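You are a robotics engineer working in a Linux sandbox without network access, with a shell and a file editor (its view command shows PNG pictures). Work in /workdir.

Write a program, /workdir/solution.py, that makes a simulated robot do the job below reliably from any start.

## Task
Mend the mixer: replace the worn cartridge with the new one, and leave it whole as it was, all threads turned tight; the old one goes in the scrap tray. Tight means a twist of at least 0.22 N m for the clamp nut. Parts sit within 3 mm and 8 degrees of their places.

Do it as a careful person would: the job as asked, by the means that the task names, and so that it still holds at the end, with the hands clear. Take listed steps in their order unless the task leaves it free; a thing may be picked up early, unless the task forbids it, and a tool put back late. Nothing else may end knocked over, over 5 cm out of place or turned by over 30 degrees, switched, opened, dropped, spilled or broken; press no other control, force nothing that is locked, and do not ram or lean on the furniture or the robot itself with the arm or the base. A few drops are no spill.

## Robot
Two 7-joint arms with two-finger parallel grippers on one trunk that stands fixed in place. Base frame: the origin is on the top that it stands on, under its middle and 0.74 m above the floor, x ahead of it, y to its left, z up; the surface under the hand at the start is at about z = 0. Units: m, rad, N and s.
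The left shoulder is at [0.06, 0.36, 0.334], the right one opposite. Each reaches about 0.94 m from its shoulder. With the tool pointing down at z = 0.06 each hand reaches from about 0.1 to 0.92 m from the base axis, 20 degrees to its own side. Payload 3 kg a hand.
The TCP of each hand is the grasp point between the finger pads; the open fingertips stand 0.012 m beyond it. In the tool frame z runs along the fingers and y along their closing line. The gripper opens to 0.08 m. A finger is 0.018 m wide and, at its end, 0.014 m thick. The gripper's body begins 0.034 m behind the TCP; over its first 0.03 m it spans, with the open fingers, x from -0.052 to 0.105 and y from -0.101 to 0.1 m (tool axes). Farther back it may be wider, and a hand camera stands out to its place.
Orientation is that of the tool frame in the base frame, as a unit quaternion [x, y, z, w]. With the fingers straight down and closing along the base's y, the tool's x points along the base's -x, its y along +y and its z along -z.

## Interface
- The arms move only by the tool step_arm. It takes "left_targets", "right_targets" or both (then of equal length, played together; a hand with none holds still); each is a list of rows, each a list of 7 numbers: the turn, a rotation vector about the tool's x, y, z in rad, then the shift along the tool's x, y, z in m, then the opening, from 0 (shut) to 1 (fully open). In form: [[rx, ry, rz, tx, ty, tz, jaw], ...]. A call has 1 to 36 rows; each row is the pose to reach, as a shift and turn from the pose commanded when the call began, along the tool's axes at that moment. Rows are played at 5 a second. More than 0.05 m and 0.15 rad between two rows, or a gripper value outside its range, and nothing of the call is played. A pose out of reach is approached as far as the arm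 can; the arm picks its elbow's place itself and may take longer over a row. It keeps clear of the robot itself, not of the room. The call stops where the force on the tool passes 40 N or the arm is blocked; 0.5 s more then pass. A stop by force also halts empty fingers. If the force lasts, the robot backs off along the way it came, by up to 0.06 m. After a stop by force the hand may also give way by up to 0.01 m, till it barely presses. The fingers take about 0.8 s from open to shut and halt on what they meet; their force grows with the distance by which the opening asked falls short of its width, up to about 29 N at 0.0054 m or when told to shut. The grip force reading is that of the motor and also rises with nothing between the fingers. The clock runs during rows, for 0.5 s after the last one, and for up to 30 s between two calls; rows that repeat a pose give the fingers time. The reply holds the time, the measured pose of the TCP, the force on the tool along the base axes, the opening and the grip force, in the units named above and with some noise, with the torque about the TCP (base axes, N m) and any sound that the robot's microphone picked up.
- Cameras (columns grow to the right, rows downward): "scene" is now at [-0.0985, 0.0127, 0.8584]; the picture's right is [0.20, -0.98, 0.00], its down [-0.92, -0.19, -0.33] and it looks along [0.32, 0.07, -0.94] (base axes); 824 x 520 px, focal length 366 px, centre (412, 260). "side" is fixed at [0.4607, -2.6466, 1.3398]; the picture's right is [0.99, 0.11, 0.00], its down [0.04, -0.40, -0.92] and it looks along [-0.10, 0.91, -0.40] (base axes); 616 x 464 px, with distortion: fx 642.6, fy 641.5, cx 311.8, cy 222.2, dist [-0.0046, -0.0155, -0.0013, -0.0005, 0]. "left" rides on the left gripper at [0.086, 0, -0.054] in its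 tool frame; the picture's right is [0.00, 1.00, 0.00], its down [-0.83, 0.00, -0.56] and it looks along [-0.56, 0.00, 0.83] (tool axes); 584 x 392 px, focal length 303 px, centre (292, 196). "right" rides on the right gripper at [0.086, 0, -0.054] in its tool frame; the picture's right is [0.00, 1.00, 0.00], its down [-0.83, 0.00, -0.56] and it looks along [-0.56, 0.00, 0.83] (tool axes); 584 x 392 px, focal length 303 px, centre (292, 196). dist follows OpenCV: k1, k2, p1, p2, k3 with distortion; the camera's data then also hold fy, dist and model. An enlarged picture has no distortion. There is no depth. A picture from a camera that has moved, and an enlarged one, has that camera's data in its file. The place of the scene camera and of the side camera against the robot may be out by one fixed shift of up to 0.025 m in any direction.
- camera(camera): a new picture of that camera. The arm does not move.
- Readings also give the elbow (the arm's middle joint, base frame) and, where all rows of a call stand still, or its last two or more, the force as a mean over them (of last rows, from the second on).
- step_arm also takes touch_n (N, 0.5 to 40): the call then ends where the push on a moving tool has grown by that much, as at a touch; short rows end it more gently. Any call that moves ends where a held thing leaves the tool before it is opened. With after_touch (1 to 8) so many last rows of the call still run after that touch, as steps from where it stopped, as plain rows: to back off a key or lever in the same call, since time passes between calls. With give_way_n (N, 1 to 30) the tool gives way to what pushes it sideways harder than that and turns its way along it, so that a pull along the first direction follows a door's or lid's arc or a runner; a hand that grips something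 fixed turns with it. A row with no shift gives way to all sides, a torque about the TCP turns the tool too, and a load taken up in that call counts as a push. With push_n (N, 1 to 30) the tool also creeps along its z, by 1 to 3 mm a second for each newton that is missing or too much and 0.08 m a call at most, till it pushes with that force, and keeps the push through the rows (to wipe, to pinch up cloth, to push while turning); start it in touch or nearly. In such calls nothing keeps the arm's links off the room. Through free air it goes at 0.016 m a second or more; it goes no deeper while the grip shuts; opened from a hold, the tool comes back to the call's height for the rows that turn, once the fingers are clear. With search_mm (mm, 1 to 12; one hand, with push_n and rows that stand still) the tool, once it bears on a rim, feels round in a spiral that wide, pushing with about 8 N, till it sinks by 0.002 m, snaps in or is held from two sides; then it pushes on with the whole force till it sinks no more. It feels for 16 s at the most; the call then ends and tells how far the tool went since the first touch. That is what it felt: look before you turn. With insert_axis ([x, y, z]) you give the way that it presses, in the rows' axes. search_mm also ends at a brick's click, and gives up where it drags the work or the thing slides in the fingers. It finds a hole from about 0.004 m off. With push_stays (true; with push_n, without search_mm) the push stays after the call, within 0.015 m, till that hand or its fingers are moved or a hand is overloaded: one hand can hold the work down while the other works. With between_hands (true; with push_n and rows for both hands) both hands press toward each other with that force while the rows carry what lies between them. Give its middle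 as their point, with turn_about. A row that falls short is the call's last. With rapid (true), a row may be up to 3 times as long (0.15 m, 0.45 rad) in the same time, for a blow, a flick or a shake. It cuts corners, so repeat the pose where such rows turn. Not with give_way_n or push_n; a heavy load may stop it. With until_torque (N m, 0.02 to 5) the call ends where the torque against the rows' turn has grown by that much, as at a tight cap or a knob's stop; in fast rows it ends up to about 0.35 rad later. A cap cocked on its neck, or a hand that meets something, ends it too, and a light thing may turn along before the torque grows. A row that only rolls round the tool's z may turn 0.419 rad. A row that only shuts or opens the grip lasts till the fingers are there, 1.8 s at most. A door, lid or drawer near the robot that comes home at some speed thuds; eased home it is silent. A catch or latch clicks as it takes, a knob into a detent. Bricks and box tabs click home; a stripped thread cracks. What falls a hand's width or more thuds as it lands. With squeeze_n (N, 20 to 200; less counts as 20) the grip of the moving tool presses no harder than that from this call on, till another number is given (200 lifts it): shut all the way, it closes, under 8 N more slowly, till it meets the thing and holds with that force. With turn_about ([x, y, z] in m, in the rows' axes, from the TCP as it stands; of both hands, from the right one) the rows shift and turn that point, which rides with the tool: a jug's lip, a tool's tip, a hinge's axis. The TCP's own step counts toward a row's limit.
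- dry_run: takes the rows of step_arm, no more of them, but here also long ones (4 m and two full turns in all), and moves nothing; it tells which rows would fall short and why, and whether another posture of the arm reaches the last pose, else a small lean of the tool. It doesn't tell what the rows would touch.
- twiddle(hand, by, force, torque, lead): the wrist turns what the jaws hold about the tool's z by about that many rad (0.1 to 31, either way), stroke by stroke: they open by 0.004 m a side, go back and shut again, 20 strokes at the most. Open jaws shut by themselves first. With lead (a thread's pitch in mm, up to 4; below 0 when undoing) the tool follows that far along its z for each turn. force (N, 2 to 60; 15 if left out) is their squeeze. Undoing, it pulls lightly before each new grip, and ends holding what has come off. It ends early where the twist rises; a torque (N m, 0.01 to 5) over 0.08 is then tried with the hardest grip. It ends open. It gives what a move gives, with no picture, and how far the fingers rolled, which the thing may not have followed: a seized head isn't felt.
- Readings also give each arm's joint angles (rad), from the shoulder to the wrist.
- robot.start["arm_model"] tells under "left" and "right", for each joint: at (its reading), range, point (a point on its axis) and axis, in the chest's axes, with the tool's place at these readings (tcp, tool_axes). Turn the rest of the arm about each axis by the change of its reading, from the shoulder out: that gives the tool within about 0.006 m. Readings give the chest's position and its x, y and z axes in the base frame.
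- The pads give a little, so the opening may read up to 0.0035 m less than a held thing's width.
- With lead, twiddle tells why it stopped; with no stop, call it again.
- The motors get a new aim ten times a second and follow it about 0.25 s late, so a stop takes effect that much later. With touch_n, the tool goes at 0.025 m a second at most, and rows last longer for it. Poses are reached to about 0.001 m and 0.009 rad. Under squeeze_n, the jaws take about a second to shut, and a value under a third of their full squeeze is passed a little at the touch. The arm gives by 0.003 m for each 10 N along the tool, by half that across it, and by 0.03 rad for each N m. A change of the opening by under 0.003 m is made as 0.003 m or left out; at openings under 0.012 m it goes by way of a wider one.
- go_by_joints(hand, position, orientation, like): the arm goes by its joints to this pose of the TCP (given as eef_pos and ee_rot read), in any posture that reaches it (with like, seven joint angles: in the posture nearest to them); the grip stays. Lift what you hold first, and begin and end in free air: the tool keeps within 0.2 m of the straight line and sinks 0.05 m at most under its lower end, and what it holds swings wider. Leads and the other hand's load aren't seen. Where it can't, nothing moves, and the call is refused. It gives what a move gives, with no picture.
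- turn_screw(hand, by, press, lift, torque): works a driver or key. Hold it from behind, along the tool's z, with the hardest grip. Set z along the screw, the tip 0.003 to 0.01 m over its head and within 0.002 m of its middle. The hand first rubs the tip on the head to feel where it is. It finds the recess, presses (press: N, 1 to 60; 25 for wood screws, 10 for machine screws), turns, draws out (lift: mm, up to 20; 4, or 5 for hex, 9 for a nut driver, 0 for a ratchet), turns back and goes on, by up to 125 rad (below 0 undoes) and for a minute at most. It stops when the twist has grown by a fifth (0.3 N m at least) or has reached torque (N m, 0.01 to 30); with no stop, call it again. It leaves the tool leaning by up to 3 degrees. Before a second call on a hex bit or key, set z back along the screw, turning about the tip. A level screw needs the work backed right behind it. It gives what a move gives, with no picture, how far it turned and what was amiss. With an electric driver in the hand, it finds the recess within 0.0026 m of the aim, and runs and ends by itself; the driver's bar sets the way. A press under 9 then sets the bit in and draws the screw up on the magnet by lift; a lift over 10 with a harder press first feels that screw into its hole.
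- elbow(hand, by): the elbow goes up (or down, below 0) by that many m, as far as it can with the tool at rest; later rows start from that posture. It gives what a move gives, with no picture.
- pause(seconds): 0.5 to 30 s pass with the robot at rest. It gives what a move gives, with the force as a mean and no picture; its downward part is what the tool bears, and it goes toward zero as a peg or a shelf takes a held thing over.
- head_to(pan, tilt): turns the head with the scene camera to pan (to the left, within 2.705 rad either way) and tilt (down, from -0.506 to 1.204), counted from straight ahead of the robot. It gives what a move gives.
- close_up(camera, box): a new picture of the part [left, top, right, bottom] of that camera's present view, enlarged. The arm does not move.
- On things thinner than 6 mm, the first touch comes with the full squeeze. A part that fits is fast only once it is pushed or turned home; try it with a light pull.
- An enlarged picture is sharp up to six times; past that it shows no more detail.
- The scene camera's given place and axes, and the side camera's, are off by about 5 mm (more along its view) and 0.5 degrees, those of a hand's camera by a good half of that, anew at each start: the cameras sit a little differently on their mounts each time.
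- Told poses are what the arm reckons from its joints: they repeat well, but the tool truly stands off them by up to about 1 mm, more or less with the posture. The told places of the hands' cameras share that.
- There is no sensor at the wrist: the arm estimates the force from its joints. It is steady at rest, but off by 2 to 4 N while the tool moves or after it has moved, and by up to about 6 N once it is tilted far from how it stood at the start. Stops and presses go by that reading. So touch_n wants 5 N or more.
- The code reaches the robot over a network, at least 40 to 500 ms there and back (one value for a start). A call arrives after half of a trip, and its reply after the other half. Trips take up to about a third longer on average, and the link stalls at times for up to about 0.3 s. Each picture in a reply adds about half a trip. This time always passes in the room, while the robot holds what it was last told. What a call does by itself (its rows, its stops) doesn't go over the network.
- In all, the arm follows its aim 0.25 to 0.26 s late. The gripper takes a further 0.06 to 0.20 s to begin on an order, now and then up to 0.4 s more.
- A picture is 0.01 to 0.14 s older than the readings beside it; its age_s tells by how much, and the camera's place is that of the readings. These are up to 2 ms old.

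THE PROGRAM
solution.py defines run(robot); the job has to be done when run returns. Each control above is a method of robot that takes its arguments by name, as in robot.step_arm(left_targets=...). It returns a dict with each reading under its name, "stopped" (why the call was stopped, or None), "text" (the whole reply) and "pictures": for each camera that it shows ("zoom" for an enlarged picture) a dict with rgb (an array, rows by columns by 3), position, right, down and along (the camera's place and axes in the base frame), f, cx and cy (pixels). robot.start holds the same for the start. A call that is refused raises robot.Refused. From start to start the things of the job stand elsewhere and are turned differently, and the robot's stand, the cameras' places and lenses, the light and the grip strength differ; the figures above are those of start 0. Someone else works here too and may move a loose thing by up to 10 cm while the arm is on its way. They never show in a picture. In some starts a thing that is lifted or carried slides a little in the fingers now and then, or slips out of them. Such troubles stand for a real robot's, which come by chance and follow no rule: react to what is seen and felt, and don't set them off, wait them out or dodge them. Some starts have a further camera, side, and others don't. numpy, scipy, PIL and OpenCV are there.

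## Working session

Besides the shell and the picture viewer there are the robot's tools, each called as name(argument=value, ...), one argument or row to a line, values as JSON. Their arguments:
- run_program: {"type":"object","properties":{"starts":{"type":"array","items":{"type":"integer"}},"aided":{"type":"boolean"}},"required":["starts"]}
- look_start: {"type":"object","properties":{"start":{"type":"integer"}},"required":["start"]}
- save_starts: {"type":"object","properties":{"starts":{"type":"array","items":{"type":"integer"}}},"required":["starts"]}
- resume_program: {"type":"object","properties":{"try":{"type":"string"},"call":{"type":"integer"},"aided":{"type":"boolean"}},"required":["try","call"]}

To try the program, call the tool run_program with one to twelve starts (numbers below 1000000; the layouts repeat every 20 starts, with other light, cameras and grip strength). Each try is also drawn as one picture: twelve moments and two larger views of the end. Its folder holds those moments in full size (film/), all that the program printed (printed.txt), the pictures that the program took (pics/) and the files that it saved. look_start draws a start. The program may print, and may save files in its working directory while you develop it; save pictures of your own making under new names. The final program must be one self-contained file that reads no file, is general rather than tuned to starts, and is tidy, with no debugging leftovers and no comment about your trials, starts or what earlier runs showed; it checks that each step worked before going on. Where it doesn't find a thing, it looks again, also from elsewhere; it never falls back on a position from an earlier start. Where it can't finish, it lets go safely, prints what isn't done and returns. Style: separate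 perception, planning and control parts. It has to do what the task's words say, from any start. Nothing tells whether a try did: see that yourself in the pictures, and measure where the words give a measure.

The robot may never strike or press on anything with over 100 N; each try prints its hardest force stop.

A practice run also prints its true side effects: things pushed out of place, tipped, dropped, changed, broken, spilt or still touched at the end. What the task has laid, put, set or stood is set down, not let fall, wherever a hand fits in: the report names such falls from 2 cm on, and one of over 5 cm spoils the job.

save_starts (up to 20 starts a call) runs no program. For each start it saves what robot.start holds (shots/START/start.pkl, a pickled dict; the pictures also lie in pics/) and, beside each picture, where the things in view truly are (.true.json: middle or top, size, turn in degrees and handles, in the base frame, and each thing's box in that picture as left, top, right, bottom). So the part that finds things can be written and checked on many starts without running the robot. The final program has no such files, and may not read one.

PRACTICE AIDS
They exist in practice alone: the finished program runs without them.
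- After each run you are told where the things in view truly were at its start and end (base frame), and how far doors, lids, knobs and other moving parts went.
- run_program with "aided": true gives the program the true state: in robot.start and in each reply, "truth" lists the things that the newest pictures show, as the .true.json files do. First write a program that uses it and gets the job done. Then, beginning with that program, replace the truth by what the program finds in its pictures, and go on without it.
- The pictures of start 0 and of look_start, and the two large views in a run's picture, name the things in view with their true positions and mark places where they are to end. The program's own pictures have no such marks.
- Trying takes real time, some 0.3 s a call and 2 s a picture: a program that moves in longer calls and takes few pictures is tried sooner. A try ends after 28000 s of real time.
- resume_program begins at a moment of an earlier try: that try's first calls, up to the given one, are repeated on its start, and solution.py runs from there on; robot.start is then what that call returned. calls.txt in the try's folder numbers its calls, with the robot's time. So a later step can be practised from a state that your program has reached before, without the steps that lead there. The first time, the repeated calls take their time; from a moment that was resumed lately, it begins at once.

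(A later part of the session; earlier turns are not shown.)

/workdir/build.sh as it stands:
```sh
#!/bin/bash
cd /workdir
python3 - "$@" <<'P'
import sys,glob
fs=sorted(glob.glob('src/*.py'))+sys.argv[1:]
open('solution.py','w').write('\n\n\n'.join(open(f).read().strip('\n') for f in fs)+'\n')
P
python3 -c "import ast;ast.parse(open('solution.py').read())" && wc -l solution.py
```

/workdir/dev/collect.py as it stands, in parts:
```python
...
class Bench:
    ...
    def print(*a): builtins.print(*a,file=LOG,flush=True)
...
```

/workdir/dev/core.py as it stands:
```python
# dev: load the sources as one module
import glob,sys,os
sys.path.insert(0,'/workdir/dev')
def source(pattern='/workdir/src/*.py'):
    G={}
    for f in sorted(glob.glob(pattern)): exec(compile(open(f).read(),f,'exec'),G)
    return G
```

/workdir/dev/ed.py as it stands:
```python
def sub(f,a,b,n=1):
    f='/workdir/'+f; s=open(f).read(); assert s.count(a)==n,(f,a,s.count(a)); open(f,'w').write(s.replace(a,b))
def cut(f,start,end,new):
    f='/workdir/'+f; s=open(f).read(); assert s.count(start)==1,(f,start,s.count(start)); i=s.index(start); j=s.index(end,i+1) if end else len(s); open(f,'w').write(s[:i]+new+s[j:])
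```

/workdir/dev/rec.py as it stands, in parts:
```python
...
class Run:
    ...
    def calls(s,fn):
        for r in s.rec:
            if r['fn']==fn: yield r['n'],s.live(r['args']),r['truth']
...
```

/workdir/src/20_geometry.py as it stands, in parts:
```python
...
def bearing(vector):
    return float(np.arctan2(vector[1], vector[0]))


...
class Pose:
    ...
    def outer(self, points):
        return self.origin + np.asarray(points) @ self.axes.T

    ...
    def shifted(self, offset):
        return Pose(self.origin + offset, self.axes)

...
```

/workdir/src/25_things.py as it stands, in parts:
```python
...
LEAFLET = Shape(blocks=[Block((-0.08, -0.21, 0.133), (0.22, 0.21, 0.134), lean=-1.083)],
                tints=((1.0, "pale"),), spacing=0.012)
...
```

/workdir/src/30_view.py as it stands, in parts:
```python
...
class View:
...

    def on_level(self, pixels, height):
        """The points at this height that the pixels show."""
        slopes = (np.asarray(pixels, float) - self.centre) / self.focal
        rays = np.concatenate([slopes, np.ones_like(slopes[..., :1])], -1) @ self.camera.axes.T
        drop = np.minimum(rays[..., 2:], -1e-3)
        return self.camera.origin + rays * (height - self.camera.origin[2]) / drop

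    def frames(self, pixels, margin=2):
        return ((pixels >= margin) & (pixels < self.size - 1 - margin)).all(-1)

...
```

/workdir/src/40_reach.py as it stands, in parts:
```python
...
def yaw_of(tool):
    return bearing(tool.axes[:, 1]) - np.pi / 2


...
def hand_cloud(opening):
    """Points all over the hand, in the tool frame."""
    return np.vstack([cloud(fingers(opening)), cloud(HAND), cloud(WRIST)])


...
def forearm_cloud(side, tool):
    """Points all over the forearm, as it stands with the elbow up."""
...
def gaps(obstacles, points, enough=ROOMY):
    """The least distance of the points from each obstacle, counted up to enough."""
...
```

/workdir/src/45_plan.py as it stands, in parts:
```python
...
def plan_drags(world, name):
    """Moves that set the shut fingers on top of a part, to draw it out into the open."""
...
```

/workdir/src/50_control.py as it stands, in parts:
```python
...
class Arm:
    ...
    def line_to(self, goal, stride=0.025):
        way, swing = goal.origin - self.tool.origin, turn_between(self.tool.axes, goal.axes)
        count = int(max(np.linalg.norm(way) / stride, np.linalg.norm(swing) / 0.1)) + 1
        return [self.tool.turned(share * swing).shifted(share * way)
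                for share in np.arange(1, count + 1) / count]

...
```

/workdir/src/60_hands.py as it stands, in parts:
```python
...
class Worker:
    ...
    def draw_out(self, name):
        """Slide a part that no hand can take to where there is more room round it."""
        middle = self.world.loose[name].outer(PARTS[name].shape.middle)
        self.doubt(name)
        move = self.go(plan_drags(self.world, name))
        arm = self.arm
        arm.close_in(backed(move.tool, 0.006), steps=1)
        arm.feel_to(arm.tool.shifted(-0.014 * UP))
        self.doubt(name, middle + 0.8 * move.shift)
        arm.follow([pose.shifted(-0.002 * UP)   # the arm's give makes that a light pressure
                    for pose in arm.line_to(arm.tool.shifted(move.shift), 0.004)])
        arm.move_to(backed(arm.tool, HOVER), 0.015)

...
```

```bash
cd /workdir; cat src/20_geometry.py src/35_search.py; grep -n on_level -r dev/*.py | head
```

```text
# =============================================================================
# Geometry: poses and the shapes of the things
# =============================================================================

UP = np.array([0.0, 0.0, 1.0])


def wrap(angle):
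    return (angle + np.pi) % (2 * np.pi) - np.pi


def unit(angle):
    """Level unit vectors with these bearings."""
    return np.stack([np.cos(angle), np.sin(angle), np.zeros_like(angle)], -1)


def bearing(vector):
    return float(np.arctan2(vector[1], vector[0]))


def turn(vector):
    return Rotation.from_rotvec(vector).as_matrix()


def turn_between(axes, other):
    """The rotation vector that takes the one set of axes to the other."""
    return Rotation.from_matrix(other @ axes.T).as_rotvec()


@dataclass(frozen=True)
class Pose:
    origin: np.ndarray
    axes: np.ndarray

    @staticmethod
    def level(origin, heading=0.0):
        return Pose(np.array(origin, float), turn(heading * UP))

    @property
    def heading(self):
        return bearing(self.axes[:, 0])

    @property
    def tilt(self):
        return float(np.arccos(np.clip(self.axes[2, 2], -1, 1)))

    def __matmul__(self, other):
        return Pose(self.outer(other.origin), self.axes @ other.axes)

    def inverse(self):
        return Pose(-self.origin @ self.axes, self.axes.T)

    def outer(self, points):
        return self.origin + np.asarray(points) @ self.axes.T

    def inner(self, points):
        return (np.asarray(points) - self.origin) @ self.axes

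    def shifted(self, offset):
        return Pose(self.origin + offset, self.axes)

    def turned(self, vector, about=None):
        about = self.origin if about is None else about
        rotation = turn(vector)
        return Pose(about + rotation @ (self.origin - about), rotation @ self.axes)


def crossing(starts, rays, low, high):
    """Where rays enter and leave a box, as shares of their length."""
    rays = np.where(np.abs(rays) < 1e-9, 1e-9, rays)
    first, second = (low - starts) / rays, (high - starts) / rays
    return (np.maximum(np.minimum(first, second).max(-1), 0.0),
            np.minimum(np.maximum(first, second).min(-1), 1.0))


def outside(beyond):
    """The signed distance to a box or a post, from how far points lie beyond each of its faces."""
    return np.linalg.norm(np.maximum(beyond, 0), axis=-1) + np.minimum(beyond.max(-1), 0)


def spread(low, high, spacing):
    """Evenly spaced values in the middles of the pieces between low and high."""
    count = max(1, int(np.linalg.norm(np.subtract(high, low)) / spacing))
    return low + np.multiply.outer((np.arange(count) + 0.5) / count, np.subtract(high, low))


def lattice(*axes):
    return np.stack(np.meshgrid(*axes, indexing="ij"), -1).reshape(-1, len(axes)).astype(float)


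class Block:
    """A box, leaning about y if asked."""

    def __init__(self, low, high, lean=0.0):
        low, high = np.array(low, float), np.array(high, float)
        self.pose, self.half = Pose((low + high) / 2, turn([0, lean, 0])), (high - low) / 2

    def edges(self, spacing):
        """Points on the edges and the edges' directions, one pair of arrays for each axis."""
        for along in np.flatnonzero(self.half > 0):
            points = lattice(*[spread(-half, half, spacing) if axis == along
                               else np.unique([-half, half])
                               for axis, half in enumerate(self.half)])
            yield self.pose.outer(points), np.tile(self.pose.axes[:, along], (len(points), 1))

    def faces(self, spacing):
        """Points on the faces and the faces' normals."""
        for across in range(3):
            for sign in (1, -1):
                points = lattice(*[[sign * half] if axis == across else spread(-half, half, spacing)
                                   for axis, half in enumerate(self.half)])
                yield (self.pose.outer(points),
                       np.tile(sign * self.pose.axes[:, across], (len(points), 1)))

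    def hides(self, points, eye):
        local, core = self.pose.inner(points), np.maximum(self.half - 0.0002, 0)
        enter, leave = crossing(local, self.pose.inner(eye) - local, -core, core)
        return enter < leave

    def distance(self, points):
        return outside(np.abs(self.pose.inner(points)) - self.half)


def stacked(pairs):
    return [np.vstack(column) for column in zip(*pairs)]


class Shape:
    """A body of revolution round z, with blocks on it and round marks on its level faces.

    profile: (radius, height) corners, anticlockwise. marks: (x, y, z, radius).
    tints: (height, colour) pairs, lowest first: the colour up to that height.
    """
    GRAIN = 0.0002

    def __init__(self, profile=(), blocks=(), marks=(), tints=((1.0, "chrome"),), spacing=0.002):
        self.profile = np.array(profile, float).reshape(-1, 2)
        self.sides = list(zip(self.profile, np.roll(self.profile, -1, 0)))
        self.blocks, self.tints, self.spacing = blocks, tints, spacing
        lines = [line for block in blocks for line in block.edges(spacing)]
        for *middle, radius in [(0, 0, z, r) for r, z in self.profile if r > 0] + list(marks):
            angles = spread(0.0, 2 * np.pi, min(spacing / radius, 0.6))
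            lines.append((middle + radius * unit(angles), unit(angles + np.pi / 2)))
        self.points, self.tangents = stacked(lines)
        self.low, self.high = self.points.min(0), self.points.max(0)
        self.middle = (self.low + self.high) / 2

    @cached_property
    def section(self):
        """The profile as a raster, and the (radius, height) of its first cell."""
        corner = np.array([0.0, self.profile[:, 1].min()]) - 2 * self.GRAIN
        cells = np.round((self.profile - corner) / self.GRAIN).astype(np.int32)
        cells[self.profile[:, 0] == 0, 0] = -1
        filled = cv2.fillPoly(np.zeros(cells.max(0)[::-1] + 3, np.uint8), [cells], 1)
        return cv2.erode(filled, np.ones((5, 5), np.uint8)).astype(bool), corner

    @cached_property
    def skin(self):
        """Points on the surface, their normals and their colours."""
        spacing = 2 * self.spacing
        faces = [face for block in self.blocks for face in block.faces(spacing)]
        for start, end in self.sides:
            length = np.linalg.norm(end - start)
            if length >= 0.003 and max(start[0], end[0]) > 0:
                inward, up = (end - start) / length
                for radius, height in spread(start, end, spacing):
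                    out = unit(spread(0.0, 2 * np.pi, spacing / radius))
                    faces.append((radius * out + height * UP, up * out - inward * UP))
        points, normals = stacked(faces)
        tops, colours = zip(*self.tints)
        return points, normals, np.array(colours)[np.searchsorted(tops, points[:, 2])]

    def contours(self, eye):
        """The lines along which the round sides turn away from the eye."""
        for (r0, z0), (r1, z1) in self.sides:
            if z1 - z0 < 0.004 or r0 == 0:
                continue
            cosine = (r0 + (r1 - r0) / (z1 - z0) * (eye[2] - z0)) / (np.hypot(*eye[:2]) + 1e-6)
            for sign in (1, -1) if abs(cosine) < 1 else ():
                out = unit(bearing(eye) + sign * np.arccos(cosine))
                start, end = r0 * out + z0 * UP, r1 * out + z1 * UP
                points = spread(start, end, self.spacing)
                yield points, np.tile((end - start) / np.linalg.norm(end - start), (len(points), 1))

    def outline(self, eye):
        """Points on the edges that show from the eye, and the edges' directions there."""
        points, tangents = stacked([(self.points, self.tangents), *self.contours(eye)])
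        shown = ~self.hides(points, eye)
        return points[shown], tangents[shown]

    def hides(self, points, eye):
        """Which of these points the shape hides from the eye, all in its own frame."""
        hidden = np.zeros(len(points), bool)
        for block in self.blocks:
            hidden |= block.hides(points, eye)
        if self.sides:
            (_, foot), (radius, top) = self.profile.min(0), self.profile.max(0)
            enter, leave = crossing(points, eye - points, np.array([-radius, -radius, foot]),
                                    np.array([radius, radius, top]))
            met = np.flatnonzero(enter < leave)
            shares = enter[met, None] + (leave - enter)[met, None] * np.linspace(0, 1, 28) ** 1.5
            steps = points[met, None] + shares[..., None] * (eye - points[met])[:, None]
            section, corner = self.section
            column = np.rint((np.hypot(steps[..., 0], steps[..., 1]) - corner[0]) / self.GRAIN)
            row = np.rint((steps[..., 2] - corner[1]) / self.GRAIN)
            hidden[met] |= section[row.astype(int),
                                   np.minimum(column.astype(int), section.shape[1] - 1)].any(1)
        return hidden

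    def distance(self, points):
        """How far the points are from the shape, with its hollows taken as filled."""
        gaps = [block.distance(points) for block in self.blocks]
        radii = np.hypot(points[:, 0], points[:, 1])
        gaps += [outside(np.stack([radii - max(r0, r1),
                                   np.abs(points[:, 2] - (z0 + z1) / 2) - (z1 - z0) / 2], -1))
                 for (r0, z0), (r1, z1) in self.sides if z1 > z0]
        return np.min(gaps, 0)


def distance_from(things, points):
    """How far each point is from the nearest of these (shape, pose) pairs."""
    return np.min([shape.distance(pose.inner(points)) for shape, pose in things], 0)
def colour_support(view, shape, pose, others=(), offsets=np.zeros((1, 3))):
    """For each offset of the shape, how well the picture has its colours (0 to 1)."""
    patches = view.skin(shape, pose, others)
    shares = [sample(view.colours[colour], view.project(thinned(points, 40) + offsets[:, None]))
              .mean(1) for colour, points in patches.items()]
    weights = [np.sqrt(len(points)) for points in patches.values()]
    return np.average(shares, 0, weights) if shares else np.full(len(offsets), 0.5)


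def thinned(rows, most):
    return rows[::max(1, len(rows) // most)]


@dataclass
class Sighting:
    pose: Pose
    edges: float    # how well the picture bears out its edges, 0 to 1
    colour: float   # and its colours
    shown: float    # the share of its outline that is in the picture and not hidden

    @property
    def merit(self):
        return self.edges * min(1.0, 0.15 + 1.1 * self.colour) * min(1.0, 0.2 + 1.3 * self.shown)


def rate(view, shape, pose, others=()):
    outline = pose.outer(shape.outline(pose.inner(view.camera.origin))[0])
    shown = view.frames(view.project(outline)) & ~view.hidden(outline, others)
    return Sighting(pose, edge_support(view, shape, pose, others)[0],
                    float(colour_support(view, shape, pose, others)[0]),
                    shown.sum() / max(len(shown), 1))


def sweep(view, shape, pose, plane, reach, step, others=()):
    """Slide the shape over a plane (two axes, as columns). Gives the best score and pose."""
    points, _, normals = view.outline(shape, pose, others)
    if len(points) < 12:
        return -1.0, pose
    steps = np.arange(-round(reach / step), round(reach / step) + 1) * step
    offsets = lattice(steps, steps) @ plane.T
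    pixels = view.project(pose.outer(thinned(points, 130)) + offsets[:, None])
    edges = sample(view.soft_edges(0.6 * step * view.scale(pose.origin)), pixels)
    scores = (edges * doubled(thinned(normals, 130))).sum(2).mean(1)
    scores += 0.5 * colour_support(view, shape, pose, others, offsets)
    return scores.max(), pose.shifted(offsets[scores.argmax()])


def settle(view, shape, pose, doubt, frame=np.eye(3), others=(), slack=0.001):
    """Move the shape onto its edges. doubt: of its shift along the frame's axes and its turn
    about them."""
    middle = pose.outer(shape.middle)

    def moved(numbers):
        return pose.turned(frame @ numbers[3:], middle).shifted(frame @ numbers[:3])

    spans = np.geomspace(max(2.5, slack * view.scale(middle)), 1.5, 4)
    return moved(fit_edges([(view, shape, moved)], doubt, spans, others))


def slide(view, shape, pose, way, reach, doubt, frame=np.eye(3), others=()):
    """The sighting of a shape that can hardly have moved but along one line."""
    _, pose = sweep(view, shape, pose, np.column_stack([way, 0 * way]), reach, 0.001, others)
    return rate(view, shape, settle(view, shape, pose, doubt, frame, others), others)


def reconcile(views, shape, pose, doubt, others):
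    """The shape's pose as each of several views has it. They agree on its turn, but on its place
    only as well as the arm knows where it held the camera."""
    middle = pose.outer(shape.middle)

    def moved(index, numbers):
        shift = numbers[:3] + numbers[6:].reshape(-1, 3)[index]
        return pose.turned(numbers[3:6], middle).shifted(shift)

    spans = np.geomspace(max(2.5, 0.003 * views[-1].scale(middle)), 1.5, 6)
    numbers = fit_edges([(view, shape, partial(moved, index)) for index, view in enumerate(views)],
                        [*doubt, *[0.0007, 0.0007, 0.0003] * len(views)], spans, others)
    return [moved(index, numbers) for index in range(len(views))]


def search(view, shape, guesses, reach, doubt, frame=np.eye(3), others=(), step=0.003, swing=0.0):
    """The best sightings of a shape near the guessed poses, best first. It is slid along the
    frame's first two axes by up to reach, and swung a little about the third."""
    plane = frame[:, :2]
    rough = sorted((sweep(view, shape, guess, plane, reach, step, others) for guess in guesses),
                   key=lambda found: -found[0])
    sightings = []
    for _, pose in rough[:6]:
        swung = [pose.turned(angle * frame[:, 2], pose.outer(shape.middle))
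                 for angle in np.unique(swing * np.linspace(-1, 1, 5))]
        _, pose = max((sweep(view, shape, start, plane, 1.4 * step, step / 3, others)
                       for start in swung), key=lambda found: found[0])
        pose = settle(view, shape, pose, doubt, frame, others, step / 3)
        sightings.append(rate(view, shape, pose, others))
    return sorted(sightings, key=lambda sighting: -sighting.merit)


MAP_CELL = 0.004
MAP_X, MAP_Y = np.arange(-0.2, 0.9, MAP_CELL), np.arange(-0.8, 0.8, MAP_CELL)


def top_map(view, image, height=0.0):
    """An image of the view as it lies on a level plane, by x and y."""
    pixels = view.project(lattice(MAP_X, MAP_Y, [height]))
    return sample(np.float32(image), pixels).reshape(len(MAP_X), len(MAP_Y))


def cover(view, things, margin=2):
    """The pixels that these (shape, pose) pairs take up."""
    mask = np.zeros(view.rgb.shape[:2], np.uint8)
    for shape, pose in things:
        clouds = [np.vstack([points for points, _ in block.edges(0.02)]) for block in shape.blocks]
        clouds += [np.vstack([radius * unit(spread(0.0, 2 * np.pi, 0.4)) + height * UP
                              for radius, height in side]) for side in shape.sides]
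        for cloud in clouds:
            placed = pose.outer(cloud)
            pixels = view.project(placed[view.camera.inner(placed)[:, 2] > 0.02])
            if len(pixels) > 2:
                cv2.fillConvexPoly(mask, cv2.convexHull(np.rint(pixels).astype(np.int32)), 1)
    return cv2.dilate(mask, np.ones((2 * margin + 1,) * 2, np.uint8)).astype(bool)


def blobs(view, image, height, radius, count, region=1.0):
    """Places at this height where the image has a patch of about this radius, best first."""
    patches = top_map(view, image, height) * np.float32(region)
    size = radius / MAP_CELL
    score = (cv2.GaussianBlur(patches, (0, 0), 0.6 * size)
             - 0.9 * cv2.GaussianBlur(patches, (0, 0), 1.8 * size))
    rows, columns = np.nonzero((score == ndimage.maximum_filter(score, int(2 * size)))
                               & (score > 0.04))
    order = np.argsort(-score[rows, columns])[:count]
    return [np.array([MAP_X[rows[i]], MAP_Y[columns[i]], 0.0]) for i in order]
```

```bash
cd /workdir/dev; cat rec.py; cat > t_tmp.py <<'E'
from rec import *
for run,N in (('038_start60',342),('038_start60',356),('038_start68',389),('038_start68',413),('038_start68',431)):
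    r=Run(run)
    for n,a,truth in r.calls('plan_drags'):
        if n==N:
            w,name=a[:2]
            m=next(plan_drags(w,name))
            print(run,N,name,'leaflet',w.leaflet.origin*1000,np.degrees(w.leaflet.heading).round(),'tool',m.tool.origin*1000,'shift',m.shift*1000,'axis',np.degrees(bearing(w.loose[name].axes[:,2])).round(), 'yaw',np.degrees(yaw_of(m.tool)).round())
            for s in (0,.5,1):
                t=m.tool.shifted(s*m.shift)
                print('   gap to leaflet',(1000*gaps([(LEAFLET,w.leaflet)],t.outer(hand_cloud(0.0)),.2)).round(),(1000*gaps([(LEAFLET,w.leaflet)],forearm_cloud(m.side,t),.2)).round())
E
python3 t_tmp.py; grep -n 'step_arm' ../runs/038_start68/calls.txt | sed -n 1,2p | cut -c1-300; grep -m3 'passed its limit' ../runs/038_start68/log.txt | cut -c1-420
```

```text
# dev: load recorded perception calls
import pickle,json,glob,os,numpy as np,sys
from PIL import Image
sys.path.insert(0,'/workdir/dev')
from core import source
G=source(); globals().update({k:v for k,v in G.items() if not k.startswith('__')})
np.set_printoptions(suppress=True,precision=1,linewidth=200)
class Run:
    def __init__(s,name):
        s.d='/workdir/runs/'+name; s.rec=pickle.load(open(s.d+'/rec.pkl','rb'))
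        s.pics=[(f[:-5]+'.png',json.load(open(f))) for f in sorted(glob.glob(s.d+'/pics/*zoom.json'))]
    def pic(s,origin,centre,focal,n):
        c=[(i,f,j) for i,(f,j) in enumerate(s.pics) if np.abs(np.array(j['position'])-origin).max()<2e-4 and abs(j['cx']-.5-centre[0])<.11 and abs(j['cy']-.5-centre[1])<.11 and abs(j['f']-focal)<.11]
        assert c,'no pic'
        i,f,j=c[0]; return dict(j,rgb=np.array(Image.open(f).convert('RGB'))),f
    def live(s,x,n=0):
        if isinstance(x,tuple) and x and isinstance(x[0],str):
            if x[0]=='Pose': return Pose(x[1],x[2])
            if x[0]=='View':
                p,f=s.pic(x[1],x[2],x[3],n); v=View(p); v.camera=s.live(x[4]); v.told=s.live(x[5]); v.file=f; return v
            if x[0]=='World': return World(**{k:s.live(v) for k,v in x[1].items()})
            if x[0]=='Shape':
                if isinstance(x[1],float): return fingers(round(x[1],4))
                return PARTS[x[1]].shape if x[1] in PARTS else G[x[1]]
        if isinstance(x,dict): return {k:s.live(v) for k,v in x.items()}
        if isinstance(x,list): return [s.live(v) for v in x]
        return x
    def calls(s,fn):
        for r in s.rec:
            if r['fn']==fn: yield r['n'],s.live(r['args']),r['truth']
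def true_pose(n,truth):
    t=truth.get(n)
    if not t or 'centre' not in t or t['tilt']>8: return None
    h=np.radians(t['yaw']-90)
    return Pose.level(np.array([*t['centre'][:2],t['foot_top_z'][0]])-unit(h)*{'lever':.0298,'new':.0015,'old':.0015}.get(n,0),h)
038_start60 342 new leaflet [458.8 -63.9   0.5] -1.0 tool [ 400.  -106.6   46. ] shift [23.1  9.6  0. ] axis 141.0 yaw 22.0
   gap to leaflet [36.] [89.]
   gap to leaflet [26.] [80.]
   gap to leaflet [16.] [71.]
038_start60 356 new leaflet [458.8 -63.9   0.5] -1.0 tool [ 408.7 -105.8   46.2] shift [ 0. 80.  0.] axis 141.0 yaw 22.0
   gap to leaflet [28.] [82.]
   gap to leaflet [29.] [77.]
   gap to leaflet [29.] [73.]
038_start68 389 old leaflet [418.1   0.7   6.3] -19.0 tool [379.3 106.9  46.2] shift [ 0. 80.  0.] axis 43.0 yaw 45.0
   gap to leaflet [11.] [41.]
   gap to leaflet [22.] [49.]
   gap to leaflet [34.] [57.]
038_start68 413 old leaflet [418.2   0.6   6.3] -19.0 tool [380.6 127.6  45.7] shift [ 0. 80.  0.] axis 43.0 yaw 45.0
   gap to leaflet [15.] [44.]
   gap to leaflet [27.] [52.]
   gap to leaflet [38.] [60.]
038_start68 431 old leaflet [418.2   0.7   6.3] -19.0 tool [380.1 127.4  45.9] shift [ 0. 80.  0.] axis 43.0 yaw 45.0
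   gap to leaflet [16.] [44.]
   gap to leaflet [27.] [52.]
   gap to leaflet [39.] [61.]
2:2 3.8 s step_arm
4:4 7.4 s step_arm
 395  881.0          . step_arm  stopped in row 8 (right hand): the force on the tool passed its limit at 40 N (the readings are from after the [379.6 129.7  46.4] [0.3, 0.4, 0.6] q 0.73 0.6 0.25
 395  881.0          !! draw_out the right hand was stopped: stopped in row 8 (right hand): the force on the tool passed its limit at 40 N (the readings are from after the stop); the commanded pose is now the measured one
 419  933.7          . step_arm {'touch_n': 7.0} stopped in row 5 (right hand): the force on the tool passed its limit at 40 N (the readings are from after the [380.7 127.   46.5] [-1.4, -2.4, 0.4] q 0.41 0.68 0.55
```

```bash
cd /workdir/dev; cat > t_tmp.py <<'E'
from ed import *
cut('src/30_view.py','    def on_level(self','    def frames(self','')
sub('src/60_hands.py','''                    for pose in arm.line_to(arm.tool.shifted(move.shift), 0.004)])''','''                    for pose in arm.line_to(arm.tool.shifted(move.shift), 0.003)], touch=20.0)''')
E
cat ed.py; python3 t_tmp.py; cd ..; sed -n 28,42p src/30_view.py; ./build.sh; python3 dev/lint.py; ./build.sh dev/trace.py
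```

```text
def sub(f,a,b,n=1):
    f='/workdir/'+f; s=open(f).read(); assert s.count(a)==n,(f,a,s.count(a)); open(f,'w').write(s.replace(a,b))
def cut(f,start,end,new):
    f='/workdir/'+f; s=open(f).read(); assert s.count(start)==1,(f,start,s.count(start)); i=s.index(start); j=s.index(end,i+1) if end else len(s); open(f,'w').write(s[:i]+new+s[j:])
        self.size = np.array(self.rgb.shape[1::-1])
        self.smeared = {}

    def project(self, points):
        local = self.camera.inner(points)
        return self.centre + self.focal * local[..., :2] / np.maximum(local[..., 2:], 1e-3)

    def frames(self, pixels, margin=2):
        return ((pixels >= margin) & (pixels < self.size - 1 - margin)).all(-1)

    def scale(self, point):
        """Pixels to the metre at this point."""
        return self.focal / max(self.camera.inner(point)[2], 0.01)

    @cached_property
2339 solution.py
unused: ['run']
attrs never read: []
undefined: set()
long lines: []
['                print(f"trying again: {trouble}")', '            print(f"Stopped: {trouble}. Not done:", "; ".join(what for what, _ in steps[index:]))', '    print("The mixer is whole again, and the worn cartridge is in the scrap tray.")']
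2430 solution.py
```

run_program(
  starts=[80,81,82,83,84,85,86,87,88,89,90,91],
)

```text
start 80: the program ran to its end; ended at 973 s after 403 calls; force stops 0; side effects: none; picture: runs/039_start80/film.png
truly, at the start (base frame, m): new cartridge middle [0.147, 0.134, 0.036], turned 20.0 degrees; cover sleeve middle [0.282, 0.0, 0.104], turned -90.0 degrees; mixer lever middle [0.252, 0.0, 0.139], turned -90.0 degrees; scrap tray top [0.168, -0.143, 0.004], turned -115.0 degrees; mixer leaflet middle [0.551, -0.066, 0.133], turned -91.0 degrees
truly, at the end (base frame, m): new cartridge middle [0.281, 0.0, 0.104], turned -89.0 degrees; cover sleeve middle [0.282, 0.0, 0.104], turned -90.0 degrees; mixer lever middle [0.252, 0.0, 0.139], turned -90.0 degrees; worn cartridge middle [0.168, -0.14, 0.04], turned -165.0 degrees; scrap tray top [0.168, -0.143, 0.004], turned -115.0 degrees
The mixer is whole again, and the worn cartridge is in the scrap tray.
cpu 32 calls 403

start 81: the program ran to its end; ended at 1145 s after 468 calls; force stops 0; side effects: none; picture: runs/039_start81/film.png
truly, at the start (base frame, m): new cartridge middle [0.174, -0.03, 0.036], turned -22.0 degrees; cover sleeve middle [0.182, 0.1, 0.104], turned -90.0 degrees; mixer lever middle [0.152, 0.1, 0.139], turned -90.0 degrees; scrap tray top [0.101, -0.131, 0.004], turned -89.0 degrees; mixer leaflet middle [0.406, 0.104, 0.133], turned -101.0 degrees
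truly, at the end (base frame, m): cover sleeve middle [0.182, 0.1, 0.105], turned -46.0 degrees; mixer lever middle [0.152, 0.1, 0.139], turned -90.0 degrees; worn cartridge middle [0.104, -0.129, 0.04], turned -155.0 degrees; scrap tray top [0.101, -0.131, 0.004], turned -89.0 degrees
trying again: the lever does not go on
The mixer is whole again, and the worn cartridge is in the scrap tray.
cpu 46 calls 468

start 82: the program ran to its end; ended at 806 s after 349 calls; force stops 0; side effects: none; picture: runs/039_start82/film.png
truly, at the start (base frame, m): new cartridge middle [0.385, 0.057, 0.036], turned 131.0 degrees; cover sleeve middle [0.282, 0.1, 0.104], turned -90.0 degrees; mixer lever middle [0.252, 0.1, 0.139], turned -90.0 degrees; scrap tray top [0.156, -0.042, 0.004], turned -124.0 degrees; mixer leaflet middle [0.589, 0.048, 0.133], turned -88.0 degrees
truly, at the end (base frame, m): new cartridge middle [0.28, 0.1, 0.104], turned -88.0 degrees; cover sleeve middle [0.282, 0.1, 0.104], turned -85.0 degrees; mixer lever middle [0.252, 0.1, 0.139], turned -90.0 degrees; worn cartridge middle [0.153, -0.042, 0.04], turned -100.0 degrees; scrap tray top [0.156, -0.042, 0.004], turned -124.0 degrees
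The mixer is whole again, and the worn cartridge is in the scrap tray.
cpu 27 calls 349

start 83: the program ran to its end; ended at 726 s after 356 calls; force stops 0; side effects: none; picture: runs/039_start83/film.png
truly, at the start (base frame, m): new cartridge middle [0.276, 0.172, 0.036], turned -100.0 degrees; cover sleeve middle [0.232, 0.05, 0.104], turned -90.0 degrees; mixer lever middle [0.202, 0.05, 0.139], turned -90.0 degrees; scrap tray top [0.336, -0.133, 0.004], turned -75.0 degrees; mixer leaflet middle [0.574, 0.127, 0.133], turned -84.0 degrees
truly, at the end (base frame, m): new cartridge middle [0.23, 0.05, 0.104], turned -90.0 degrees; cover sleeve middle [0.232, 0.05, 0.104], turned -85.0 degrees; mixer lever middle [0.202, 0.05, 0.139], turned -90.0 degrees; worn cartridge middle [0.335, -0.132, 0.04], turned -85.0 degrees; scrap tray top [0.336, -0.133, 0.004], turned -75.0 degrees
The mixer is whole again, and the worn cartridge is in the scrap tray.
cpu 34 calls 356

start 84: the program ran to its end; ended at 919 s after 403 calls; force stops 0; side effects: none; picture: runs/039_start84/film.png
truly, at the start (base frame, m): new cartridge middle [0.364, 0.132, 0.036], turned -63.0 degrees; cover sleeve middle [0.282, 0.1, 0.104], turned -90.0 degrees; mixer lever middle [0.252, 0.1, 0.139], turned -90.0 degrees; scrap tray top [0.25, -0.165, 0.004], turned -56.0 degrees; mixer leaflet middle [0.639, -0.005, 0.133], turned -86.0 degrees
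truly, at the end (base frame, m): new cartridge middle [0.28, 0.1, 0.104], turned -90.0 degrees; cover sleeve middle [0.282, 0.1, 0.104], turned -85.0 degrees; mixer lever middle [0.252, 0.1, 0.139], turned -90.0 degrees; worn cartridge middle [0.251, -0.166, 0.04], turned -110.0 degrees; scrap tray top [0.25, -0.165, 0.004], turned -56.0 degrees
The mixer is whole again, and the worn cartridge is in the scrap tray.
cpu 32 calls 403

start 85: the program ran to its end; ended at 931 s after 423 calls; force stops 0; side effects: none; picture: runs/039_start85/film.png
truly, at the start (base frame, m): new cartridge middle [0.123, 0.049, 0.036], turned -166.0 degrees; cover sleeve middle [0.282, 0.1, 0.104], turned -90.0 degrees; mixer lever middle [0.252, 0.1, 0.139], turned -90.0 degrees; scrap tray top [0.283, -0.2, 0.004], turned -97.0 degrees; mixer leaflet middle [0.609, 0.166, 0.133], turned -77.0 degrees; scrap tray middle [0.283, -0.2, 0.014], turned -97.0 degrees
truly, at the end (base frame, m): new cartridge middle [0.281, 0.1, 0.104], turned -90.0 degrees; cover sleeve middle [0.282, 0.1, 0.104], turned -89.0 degrees; mixer lever middle [0.252, 0.1, 0.139], turned -90.0 degrees; worn cartridge middle [0.284, -0.203, 0.04], turned -89.0 degrees; scrap tray top [0.283, -0.2, 0.004], turned -97.0 degrees
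trying again: the fingers did not close on the cover sleeve
The mixer is whole again, and the worn cartridge is in the scrap tray.
cpu 45 calls 423

start 86: the program ran to its end; ended at 801 s after 344 calls; force stops 0; side effects: none; picture: runs/039_start86/film.png
truly, at the start (base frame, m): new cartridge middle [0.135, 0.122, 0.036], turned -80.0 degrees; cover sleeve middle [0.282, 0.1, 0.104], turned -90.0 degrees; mixer lever middle [0.252, 0.1, 0.139], turned -90.0 degrees; scrap tray top [0.252, -0.094, 0.004], turned -97.0 degrees; mixer leaflet middle [0.602, 0.099, 0.133], turned -87.0 degrees
truly, at the end (base frame, m): new cartridge middle [0.281, 0.1, 0.104], turned -90.0 degrees; cover sleeve middle [0.282, 0.1, 0.104], turned -86.0 degrees; mixer lever middle [0.252, 0.1, 0.139], turned -90.0 degrees; worn cartridge middle [0.248, -0.095, 0.04], turned -80.0 degrees; scrap tray top [0.252, -0.094, 0.004], turned -97.0 degrees
trying again: a part slipped out of the right hand
The mixer is whole again, and the worn cartridge is in the scrap tray.
cpu 33 calls 344

start 87: the program ran to its end; ended at 1154 s after 581 calls; force stops 0; side effects: none; picture: runs/039_start87/film.png
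truly, at the start (base frame, m): new cartridge middle [0.217, 0.182, 0.036], turned -145.0 degrees; cover sleeve middle [0.182, 0.0, 0.104], turned -90.0 degrees; mixer lever middle [0.152, 0.0, 0.139], turned -90.0 degrees; scrap tray top [0.159, -0.24, 0.004], turned -98.0 degrees; mixer leaflet middle [0.505, 0.009, 0.133], turned -84.0 degrees
truly, at the end (base frame, m): cover sleeve middle [0.182, 0.0, 0.104], turned -79.0 degrees; mixer lever middle [0.152, 0.0, 0.139], turned -89.0 degrees; worn cartridge middle [0.158, -0.22, 0.04], turned 171.0 degrees; scrap tray top [0.159, -0.24, 0.004], turned -98.0 degrees
trying again: no hand gets there
trying again: a part slipped out of the left hand
trying again: no hand gets there
trying again: no hand gets there
trying again: no hand gets there
The mixer is whole again, and the worn cartridge is in the scrap tray.
cpu 84 calls 581

start 88: the program ran to its end; ended at 942 s after 409 calls; force stops 0; side effects: none; picture: runs/039_start88/film.png
truly, at the start (base frame, m): new cartridge middle [0.276, 0.157, 0.036], turned -58.0 degrees; cover sleeve middle [0.282, 0.0, 0.104], turned -90.0 degrees; mixer lever middle [0.252, 0.0, 0.139], turned -90.0 degrees; scrap tray top [0.166, -0.141, 0.004], turned -120.0 degrees; mixer leaflet middle [0.509, -0.03, 0.133], turned -110.0 degrees
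truly, at the end (base frame, m): new cartridge middle [0.281, 0.0, 0.104], turned -92.0 degrees; cover sleeve middle [0.282, 0.0, 0.104], turned -60.0 degrees; mixer lever middle [0.252, 0.0, 0.139], turned -90.0 degrees; worn cartridge middle [0.164, -0.139, 0.04], turned -176.0 degrees; scrap tray top [0.166, -0.141, 0.004], turned -120.0 degrees
The mixer is whole again, and the worn cartridge is in the scrap tray.
cpu 32 calls 409

start 89: the program ran to its end; ended at 893 s after 410 calls; force stops 0; side effects: none; picture: runs/039_start89/film.png
truly, at the start (base frame, m): new cartridge middle [0.157, 0.158, 0.036], turned 123.0 degrees; cover sleeve middle [0.282, 0.0, 0.104], turned -90.0 degrees; mixer lever middle [0.252, 0.0, 0.139], turned -90.0 degrees; scrap tray top [0.239, -0.231, 0.004], turned -124.0 degrees; mixer leaflet middle [0.495, 0.104, 0.133], turned -93.0 degrees
truly, at the end (base frame, m): new cartridge middle [0.281, 0.0, 0.104], turned -89.0 degrees; cover sleeve middle [0.282, 0.0, 0.104], turned -51.0 degrees; mixer lever middle [0.252, 0.0, 0.139], turned -90.0 degrees; worn cartridge middle [0.238, -0.232, 0.04], turned 69.0 degrees; scrap tray top [0.239, -0.231, 0.004], turned -124.0 degrees
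The mixer is whole again, and the worn cartridge is in the scrap tray.
cpu 32 calls 410

start 90: the program ran to its end; ended at 805 s after 346 calls; force stops 0; side effects: none; picture: runs/039_start90/film.png
truly, at the start (base frame, m): new cartridge middle [0.406, 0.185, 0.036], turned 123.0 degrees; cover sleeve middle [0.282, 0.15, 0.104], turned -90.0 degrees; mixer lever middle [0.252, 0.15, 0.139], turned -90.0 degrees; scrap tray top [0.35, -0.005, 0.004], turned -55.0 degrees; mixer leaflet middle [0.565, 0.142, 0.133], turned -86.0 degrees
truly, at the end (base frame, m): new cartridge middle [0.281, 0.15, 0.104], turned -90.0 degrees; cover sleeve middle [0.282, 0.15, 0.104], turned -69.0 degrees; mixer lever middle [0.252, 0.15, 0.139], turned -90.0 degrees; worn cartridge middle [0.35, -0.006, 0.04], turned -85.0 degrees; scrap tray top [0.35, -0.005, 0.004], turned -55.0 degrees
The mixer is whole again, and the worn cartridge is in the scrap tray.
cpu 29 calls 346

start 91: the program ran to its end; ended at 1391 s after 644 calls; force stops 0; side effects: none; picture: runs/039_start91/film.png
truly, at the start (base frame, m): new cartridge middle [0.291, 0.263, 0.036], turned 100.0 degrees; cover sleeve middle [0.282, 0.1, 0.104], turned -90.0 degrees; mixer lever middle [0.252, 0.1, 0.139], turned -90.0 degrees; scrap tray top [0.238, -0.115, 0.004], turned -123.0 degrees; mixer leaflet middle [0.52, 0.173, 0.133], turned -100.0 degrees
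truly, at the end (base frame, m): cover sleeve middle [0.282, 0.1, 0.104], turned 21.0 degrees; mixer lever middle [0.252, 0.1, 0.139], turned -90.0 degrees; worn cartridge middle [0.236, -0.117, 0.04], turned -92.0 degrees; scrap tray top [0.238, -0.115, 0.004], turned -123.0 degrees; mixer leaflet middle [0.52, 0.173, 0.133], turned -100.0 degrees
trying again: a part slipped out of the right hand
trying again: a part slipped out of the right hand
trying again: no hand gets at the cover sleeve
trying again: the right hand met something on its way in
trying again: the right hand met something on its way in
trying again: a part slipped out of the right hand
trying again: a part slipped out of the right hand
The mixer is whole again, and the worn cartridge is in the scrap tray.
cpu 144 calls 644
```

```bash
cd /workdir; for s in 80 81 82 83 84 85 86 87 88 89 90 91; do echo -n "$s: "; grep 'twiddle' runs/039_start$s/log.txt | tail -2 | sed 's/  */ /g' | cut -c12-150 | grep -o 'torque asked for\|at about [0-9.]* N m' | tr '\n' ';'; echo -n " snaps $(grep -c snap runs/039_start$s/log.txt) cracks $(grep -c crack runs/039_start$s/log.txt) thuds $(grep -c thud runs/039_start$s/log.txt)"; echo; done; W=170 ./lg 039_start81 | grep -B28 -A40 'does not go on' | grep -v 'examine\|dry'
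```

```text
80: torque asked for;torque asked for; snaps 2 cracks 0 thuds 0
81: torque asked for;torque asked for; snaps 2 cracks 0 thuds 0
82: torque asked for;torque asked for; snaps 2 cracks 0 thuds 0
83: torque asked for;torque asked for; snaps 2 cracks 0 thuds 0
84: torque asked for;torque asked for; snaps 2 cracks 0 thuds 0
85: torque asked for;torque asked for; snaps 2 cracks 0 thuds 0
86: torque asked for;torque asked for; snaps 2 cracks 0 thuds 1
87: torque asked for;torque asked for; snaps 2 cracks 0 thuds 0
88: torque asked for;torque asked for; snaps 2 cracks 0 thuds 0
89: torque asked for;torque asked for; snaps 2 cracks 0 thuds 0
90: torque asked for;torque asked for; snaps 2 cracks 0 thuds 0
91: torque asked for;torque asked for; snaps 2 cracks 0 thuds 2
 398 991.3 = measure_on_mixer sleeve m0.49 at[182.2 100.3 88.3] tilt 0
 398 991.3 > fit lever
 398 991.3 > pick_up lever
 400 997.4 = go right [260.2 240.4 15.6] twist,pitch,roll [67. 0. -0.] q 1.33 0.58 -0.09
 401 997.4 = find_again lever m0.63(0.63,1.00,1.00) at[260.3 240.4 -0.5] tilt 0
 409 1014.3 = find_in_hand m0.29(0.29,0.88,1.00) NOT SEEN
 409 1014.3 = check_hold lever [ 0.3 0. 15.9] lean -0.2 o 0.0473 at[260. 239.8 79.4] tilt 0
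 409 1014.3 > insert lever
 411 1019.0 = go right [182.4 100.3 169.4] twist,pitch,roll [75. 0. -0.] q 1.40 0.06 -0.08
 412 1019.0 = find_in_hand m0.29(0.29,0.96,1.00) NOT SEEN
 412 1019.0 = check_hold lever [ 0.3 0. 15.9] lean -0.2 o 0.0473 at[181.7 99.9 153.5] tilt 0
 413 1021.8 . step_arm {'touch_n': 10.0} TOUCH [182.8 100.3 167. ] [1.4, -1.6, 1.6] q 1.39 0.07 -0.08
 414 1023.3 . step_arm {'touch_n': 7.0} TOUCH [182.7 100.2 166.7] [1.0, -1.5, 1.3] q 1.39 0.07 -0.08
 415 1023.3 = find_in_hand m0.30(0.30,0.98,1.00) NOT SEEN
 415 1023.3 = check_hold lever [ 0.3 0. 15.9] lean -0.2 o 0.0473 at[182.3 100.2 150.8] tilt 0
 416 1030.4 . step_arm {'push_n': 9.0, 'search_mm': 4} stopped in row 5 (right hand): it sank and bears again, or is held from two sides; the commanded pose is now t [181
 417 1031.8 . step_arm {'touch_n': 7.0} TOUCH [181.7 99.2 166. ] [1.5, -0.8, 1.3] q 1.38 0.06 -0.07
 418 1031.8 = find_in_hand m0.26(0.26,0.98,1.00) NOT SEEN
 418 1031.8 = check_hold lever [ 0.3 0. 15.9] lean -0.2 o 0.0473 at[181.3 99.5 150.1] tilt 1
 419 1043.9 . step_arm {'push_n': 9.0, 'search_mm': 4} stopped in row 5 (right hand): it sank and bears again, or is held from two sides; the commanded pose is now t [177
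 420 1045.3 . step_arm {'touch_n': 7.0} TOUCH [177.9 99. 163.8] [0.7, -0.5, -0.3] q 1.37 0.06 -0.05
 421 1045.3 = find_in_hand m0.33(0.33,0.91,1.00)
 421 1045.3 = check_hold lever [-3.7 0.2 28.3] lean -12.4 o 0.0468 at[181.6 99.7 135.5] tilt 12
 422 1055.1 . step_arm {'push_n': 9.0, 'search_mm': 4} stopped in row 5 (right hand): it sank and bears again, or is held from two sides; the commanded pose is now t [176
 423 1056.7 . step_arm {'touch_n': 7.0} TOUCH [177. 98.4 162.1] [0.9, -0.4, -0.5] q 1.36 0.05 -0.04
 424 1056.7 = find_in_hand m0.28(0.28,0.91,1.00) NOT SEEN
 424 1056.7 = check_hold lever [-3.7 0.2 28.3] lean -12.4 o 0.0468 at[180.6 99.9 133.8] tilt 12
 425 1064.0 . step_arm {'push_n': 9.0, 'search_mm': 4} stopped in row 5 (right hand): it sank and bears again, or is held from two sides; the commanded pose is now t [178
 425 1064.0 !! insert the lever does not go on
 425 1064.0 > recover
 429 1072.0 = find_in_hand m0.33(0.33,0.95,1.00)
 429 1072.0 = check_hold lever [-3.7 0.1 27.9] lean -12.4 o 0.0468 at[182.4 99.4 158.8] tilt 12
 429 1072.0 > put_on_bench
 431 1077.3 = go right [242.4 239.9 28.1] twist,pitch,roll [73. 12. 0.] q 1.22 0.59 -0.01
 432 1077.3 = is_bare True
 433 1077.3 = find_in_hand m0.30(0.32,0.73,1.00)
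 433 1077.3 = check_hold lever [-3.7 0. 28.1] lean -12.4 o 0.0468 at[257.2 239.8 78.1] tilt 0
 435 1085.8 . step_arm {'touch_n': 7.0} TOUCH [243.4 239.7 28.1] [1.6, -0.7, -0.2] q 1.23 0.74 0.02
 438 1089.8 = find_again lever m0.61(0.61,1.00,1.00) at[241.4 240. -0.4] tilt 0
 438 1089.8 > fit lever
 438 1089.8 > pick_up lever
 440 1093.3 = go right [241.5 240. 15.6] twist,pitch,roll [64. 0. -0.] q 1.35 0.57 -0.07
 441 1093.3 = find_again lever m0.64(0.64,1.00,1.00) at[241.4 240.2 -0.5] tilt 0
 449 1109.5 = find_in_hand m0.47(0.47,1.00,0.90)
 449 1109.5 = check_hold lever [ 0.7 0.1 15.4] lean 0.2 o 0.0481 at[241.3 240.1 80.3] tilt 0
 449 1109.5 > insert lever
 451 1114.0 = go right [182.7 100.3 168.9] twist,pitch,roll [75. -0. -0.] q 1.36 0.06 -0.05
 452 1114.0 = find_in_hand m0.49(0.49,1.00,0.90)
 452 1114.0 = check_hold lever [ 0.6 0.1 15.4] lean 0.2 o 0.0481 at[182.1 100.2 154.1] tilt 0
 456 1120.6 . step_arm {'touch_n': 7.0} TOUCH [182.8 100.1 151.7] [1.5, -0.7, 1.3] q 1.36 0.1 -0.05
 457 1120.6 = find_in_hand m0.50(0.50,1.00,0.90)
 457 1120.6 = check_hold lever [ 0.6 0.1 15.3] lean 0.3 o 0.0481 at[182.3 100.2 136.4] tilt 0
 458 1124.6 . step_arm {'push_n': 9.0, 'search_mm': 4} stopped in row 5 (right hand): it sank and bears again, or is held from two sides; the commanded pose is now t [182
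 459 1126.2 . step_arm {'touch_n': 7.0} TOUCH [182.7 100. 139.1] [0.2, -0.3, 1.7] q 1.35 0.13 -0.04
 460 1128.1 . step_arm {'push_n': 17} [182.8 99.9 138.9] [0.6, 0.2, 13.8] q 1.35 0.13 -0.04
 461 1130.0 . step_arm {'push_n': 24} heard: snap [183.1 99.6 138. ] [-0.4, -2.6, 21.8] q 1.35 0.13 -0.04
 464 1134.6 = measure_on_mixer lever m0.64 at[182.1 100.1 122.7] tilt 0
 464 1134.6 > finish
 464 1134.6 > survey
 468 1144.3 = find_tray m0.55(0.55,0.95,1.00) [ 104.1 -131.5 -0. ] true None
 468 1144.3 > scrap
```

```bash
cd /workdir; W=170 ./lg 039_start85 | grep -B12 -A25 'did not close' | grep -v 'dry'
```

```text
 316 699.0 . twiddle fingers rolled: 2.409 [282.9 99.6 109.9] [1.9, 0.1, -0.6] q 0.9 0.29 0.2
 321 715.3 . twiddle fingers rolled: 2.409 [282.4 99.9 110.1] [2.0, -1.3, -1.6] q 0.9 0.29 0.21
 326 731.4 . twiddle fingers rolled: 2.409 [282.3 99.8 109.6] [4.4, -0.3, -0.2] q 0.9 0.29 0.21
 331 755.6 . twiddle the twist at the wrist rose to the torque asked for fingers rolled: 1.553 [282.7 100.7 109.9] [2.0, -0.5, -2.5] q 0.65 0.31 0.45
 335 773.3 . twiddle the twist at the wrist rose to the torque asked for fingers rolled: 0.0 [283.3 99.2 110. ] [3.1, -2.2, -0.1] q 0.46 0.35 0.62
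 338 777.0 = measure_on_mixer nut m0.60 at[282.7 99.6 90.6] tilt 0
 338 777.0 > fit sleeve
 338 777.0 > pick_up sleeve
 340 781.9 > unwind
 342 786.9 . go_by_joints [281. -59.4 330.4] [3.5, -1.1, -1.9] q 0.91 -0.54 0.03
 344 789.9 = go right [280.1 -59.7 18.2] twist,pitch,roll [-1. 0. 0.] q 0.89 0.03 0.05
 345 789.9 = find_again sleeve m0.49(0.49,0.92,1.00) at[279.9 -59.7 0.1] tilt 0
 350 798.2 !! pick_up the fingers did not close on the cover sleeve
 350 798.2 > recover
 352 801.4 > fit sleeve
 352 801.4 > pick_up sleeve
 352 801.4 > inspect sleeve [280.1 -59.7 16.2]
 354 803.0 = go right [280.1 -59.7 111. ] twist,pitch,roll [ 9. -0. 0.] q 0.88 -0.02 0.06
 355 803.0 = examine sleeve 1 m0.07 at[298.7 -17.3 27.2] tilt 90
 355 803.0 = inspect m0.07 at[298.7 -17.3 27.2] tilt 90
 357 808.1 = go right [280.1 -59.7 240. ] twist,pitch,roll [ 9. -0. 0.] q 0.93 -0.40 0.02
 358 808.1 = find_anywhere sleeve m0.52 [304. -11. -0.] t0 | m0.26 [593. -23. 27.] t90 | m0.22 [474. 301. 27.] t90 TRUE None None
 358 808.1 > inspect sleeve [303.8 -10.4 16. ]
 360 817.9 = go right [303.8 -10.4 111. ] twist,pitch,roll [-12. -0. 0.] q 0.97 0.10 -0.01
 361 817.9 = examine sleeve 1 m0.55 at[304.8 -10.5 0.3] tilt 0
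 361 817.9 = inspect m0.55 at[304.8 -10.5 0.3] tilt 0
 361 817.9 > inspect lever [390.3 38.5 14.9]
 363 822.7 = go right [390.3 38.5 110.2] twist,pitch,roll [-62. -0. 0.] q 0.93 0.29 -0.05
 364 822.7 = examine lever 1 m0.67 at[420. 41. -0.1] tilt 1
 364 822.7 = inspect m0.67 at[420. 41. -0.1] tilt 1
 366 827.6 = go right [304.9 -10.4 18.3] twist,pitch,roll [-15. 0. 0.] q 1.07 0.14 -0.10
 367 827.6 = find_again sleeve m0.51(0.51,0.98,1.00) at[304.9 -10.2 0.1] tilt 0
 375 841.6 = find_in_hand m0.47(0.47,1.00,0.80)
 375 841.6 = check_hold sleeve [ 0.4 0. 18.3] lean 0.1 o 0.0541 at[304.1 -10.1 80.5] tilt 0
 375 841.6 > insert sleeve
 377 844.8 = go right [283. 100.1 171.8] twist,pitch,roll [-6. -0. 0.] q 1.11 0.14 0.00
 378 844.8 = find_in_hand m0.50(0.50,1.00,0.80)
 378 844.8 = check_hold sleeve [ 0.4 0.4 18.6] lean 0.1 o 0.0541 at[282.8 99.9 153.3] tilt 0
```

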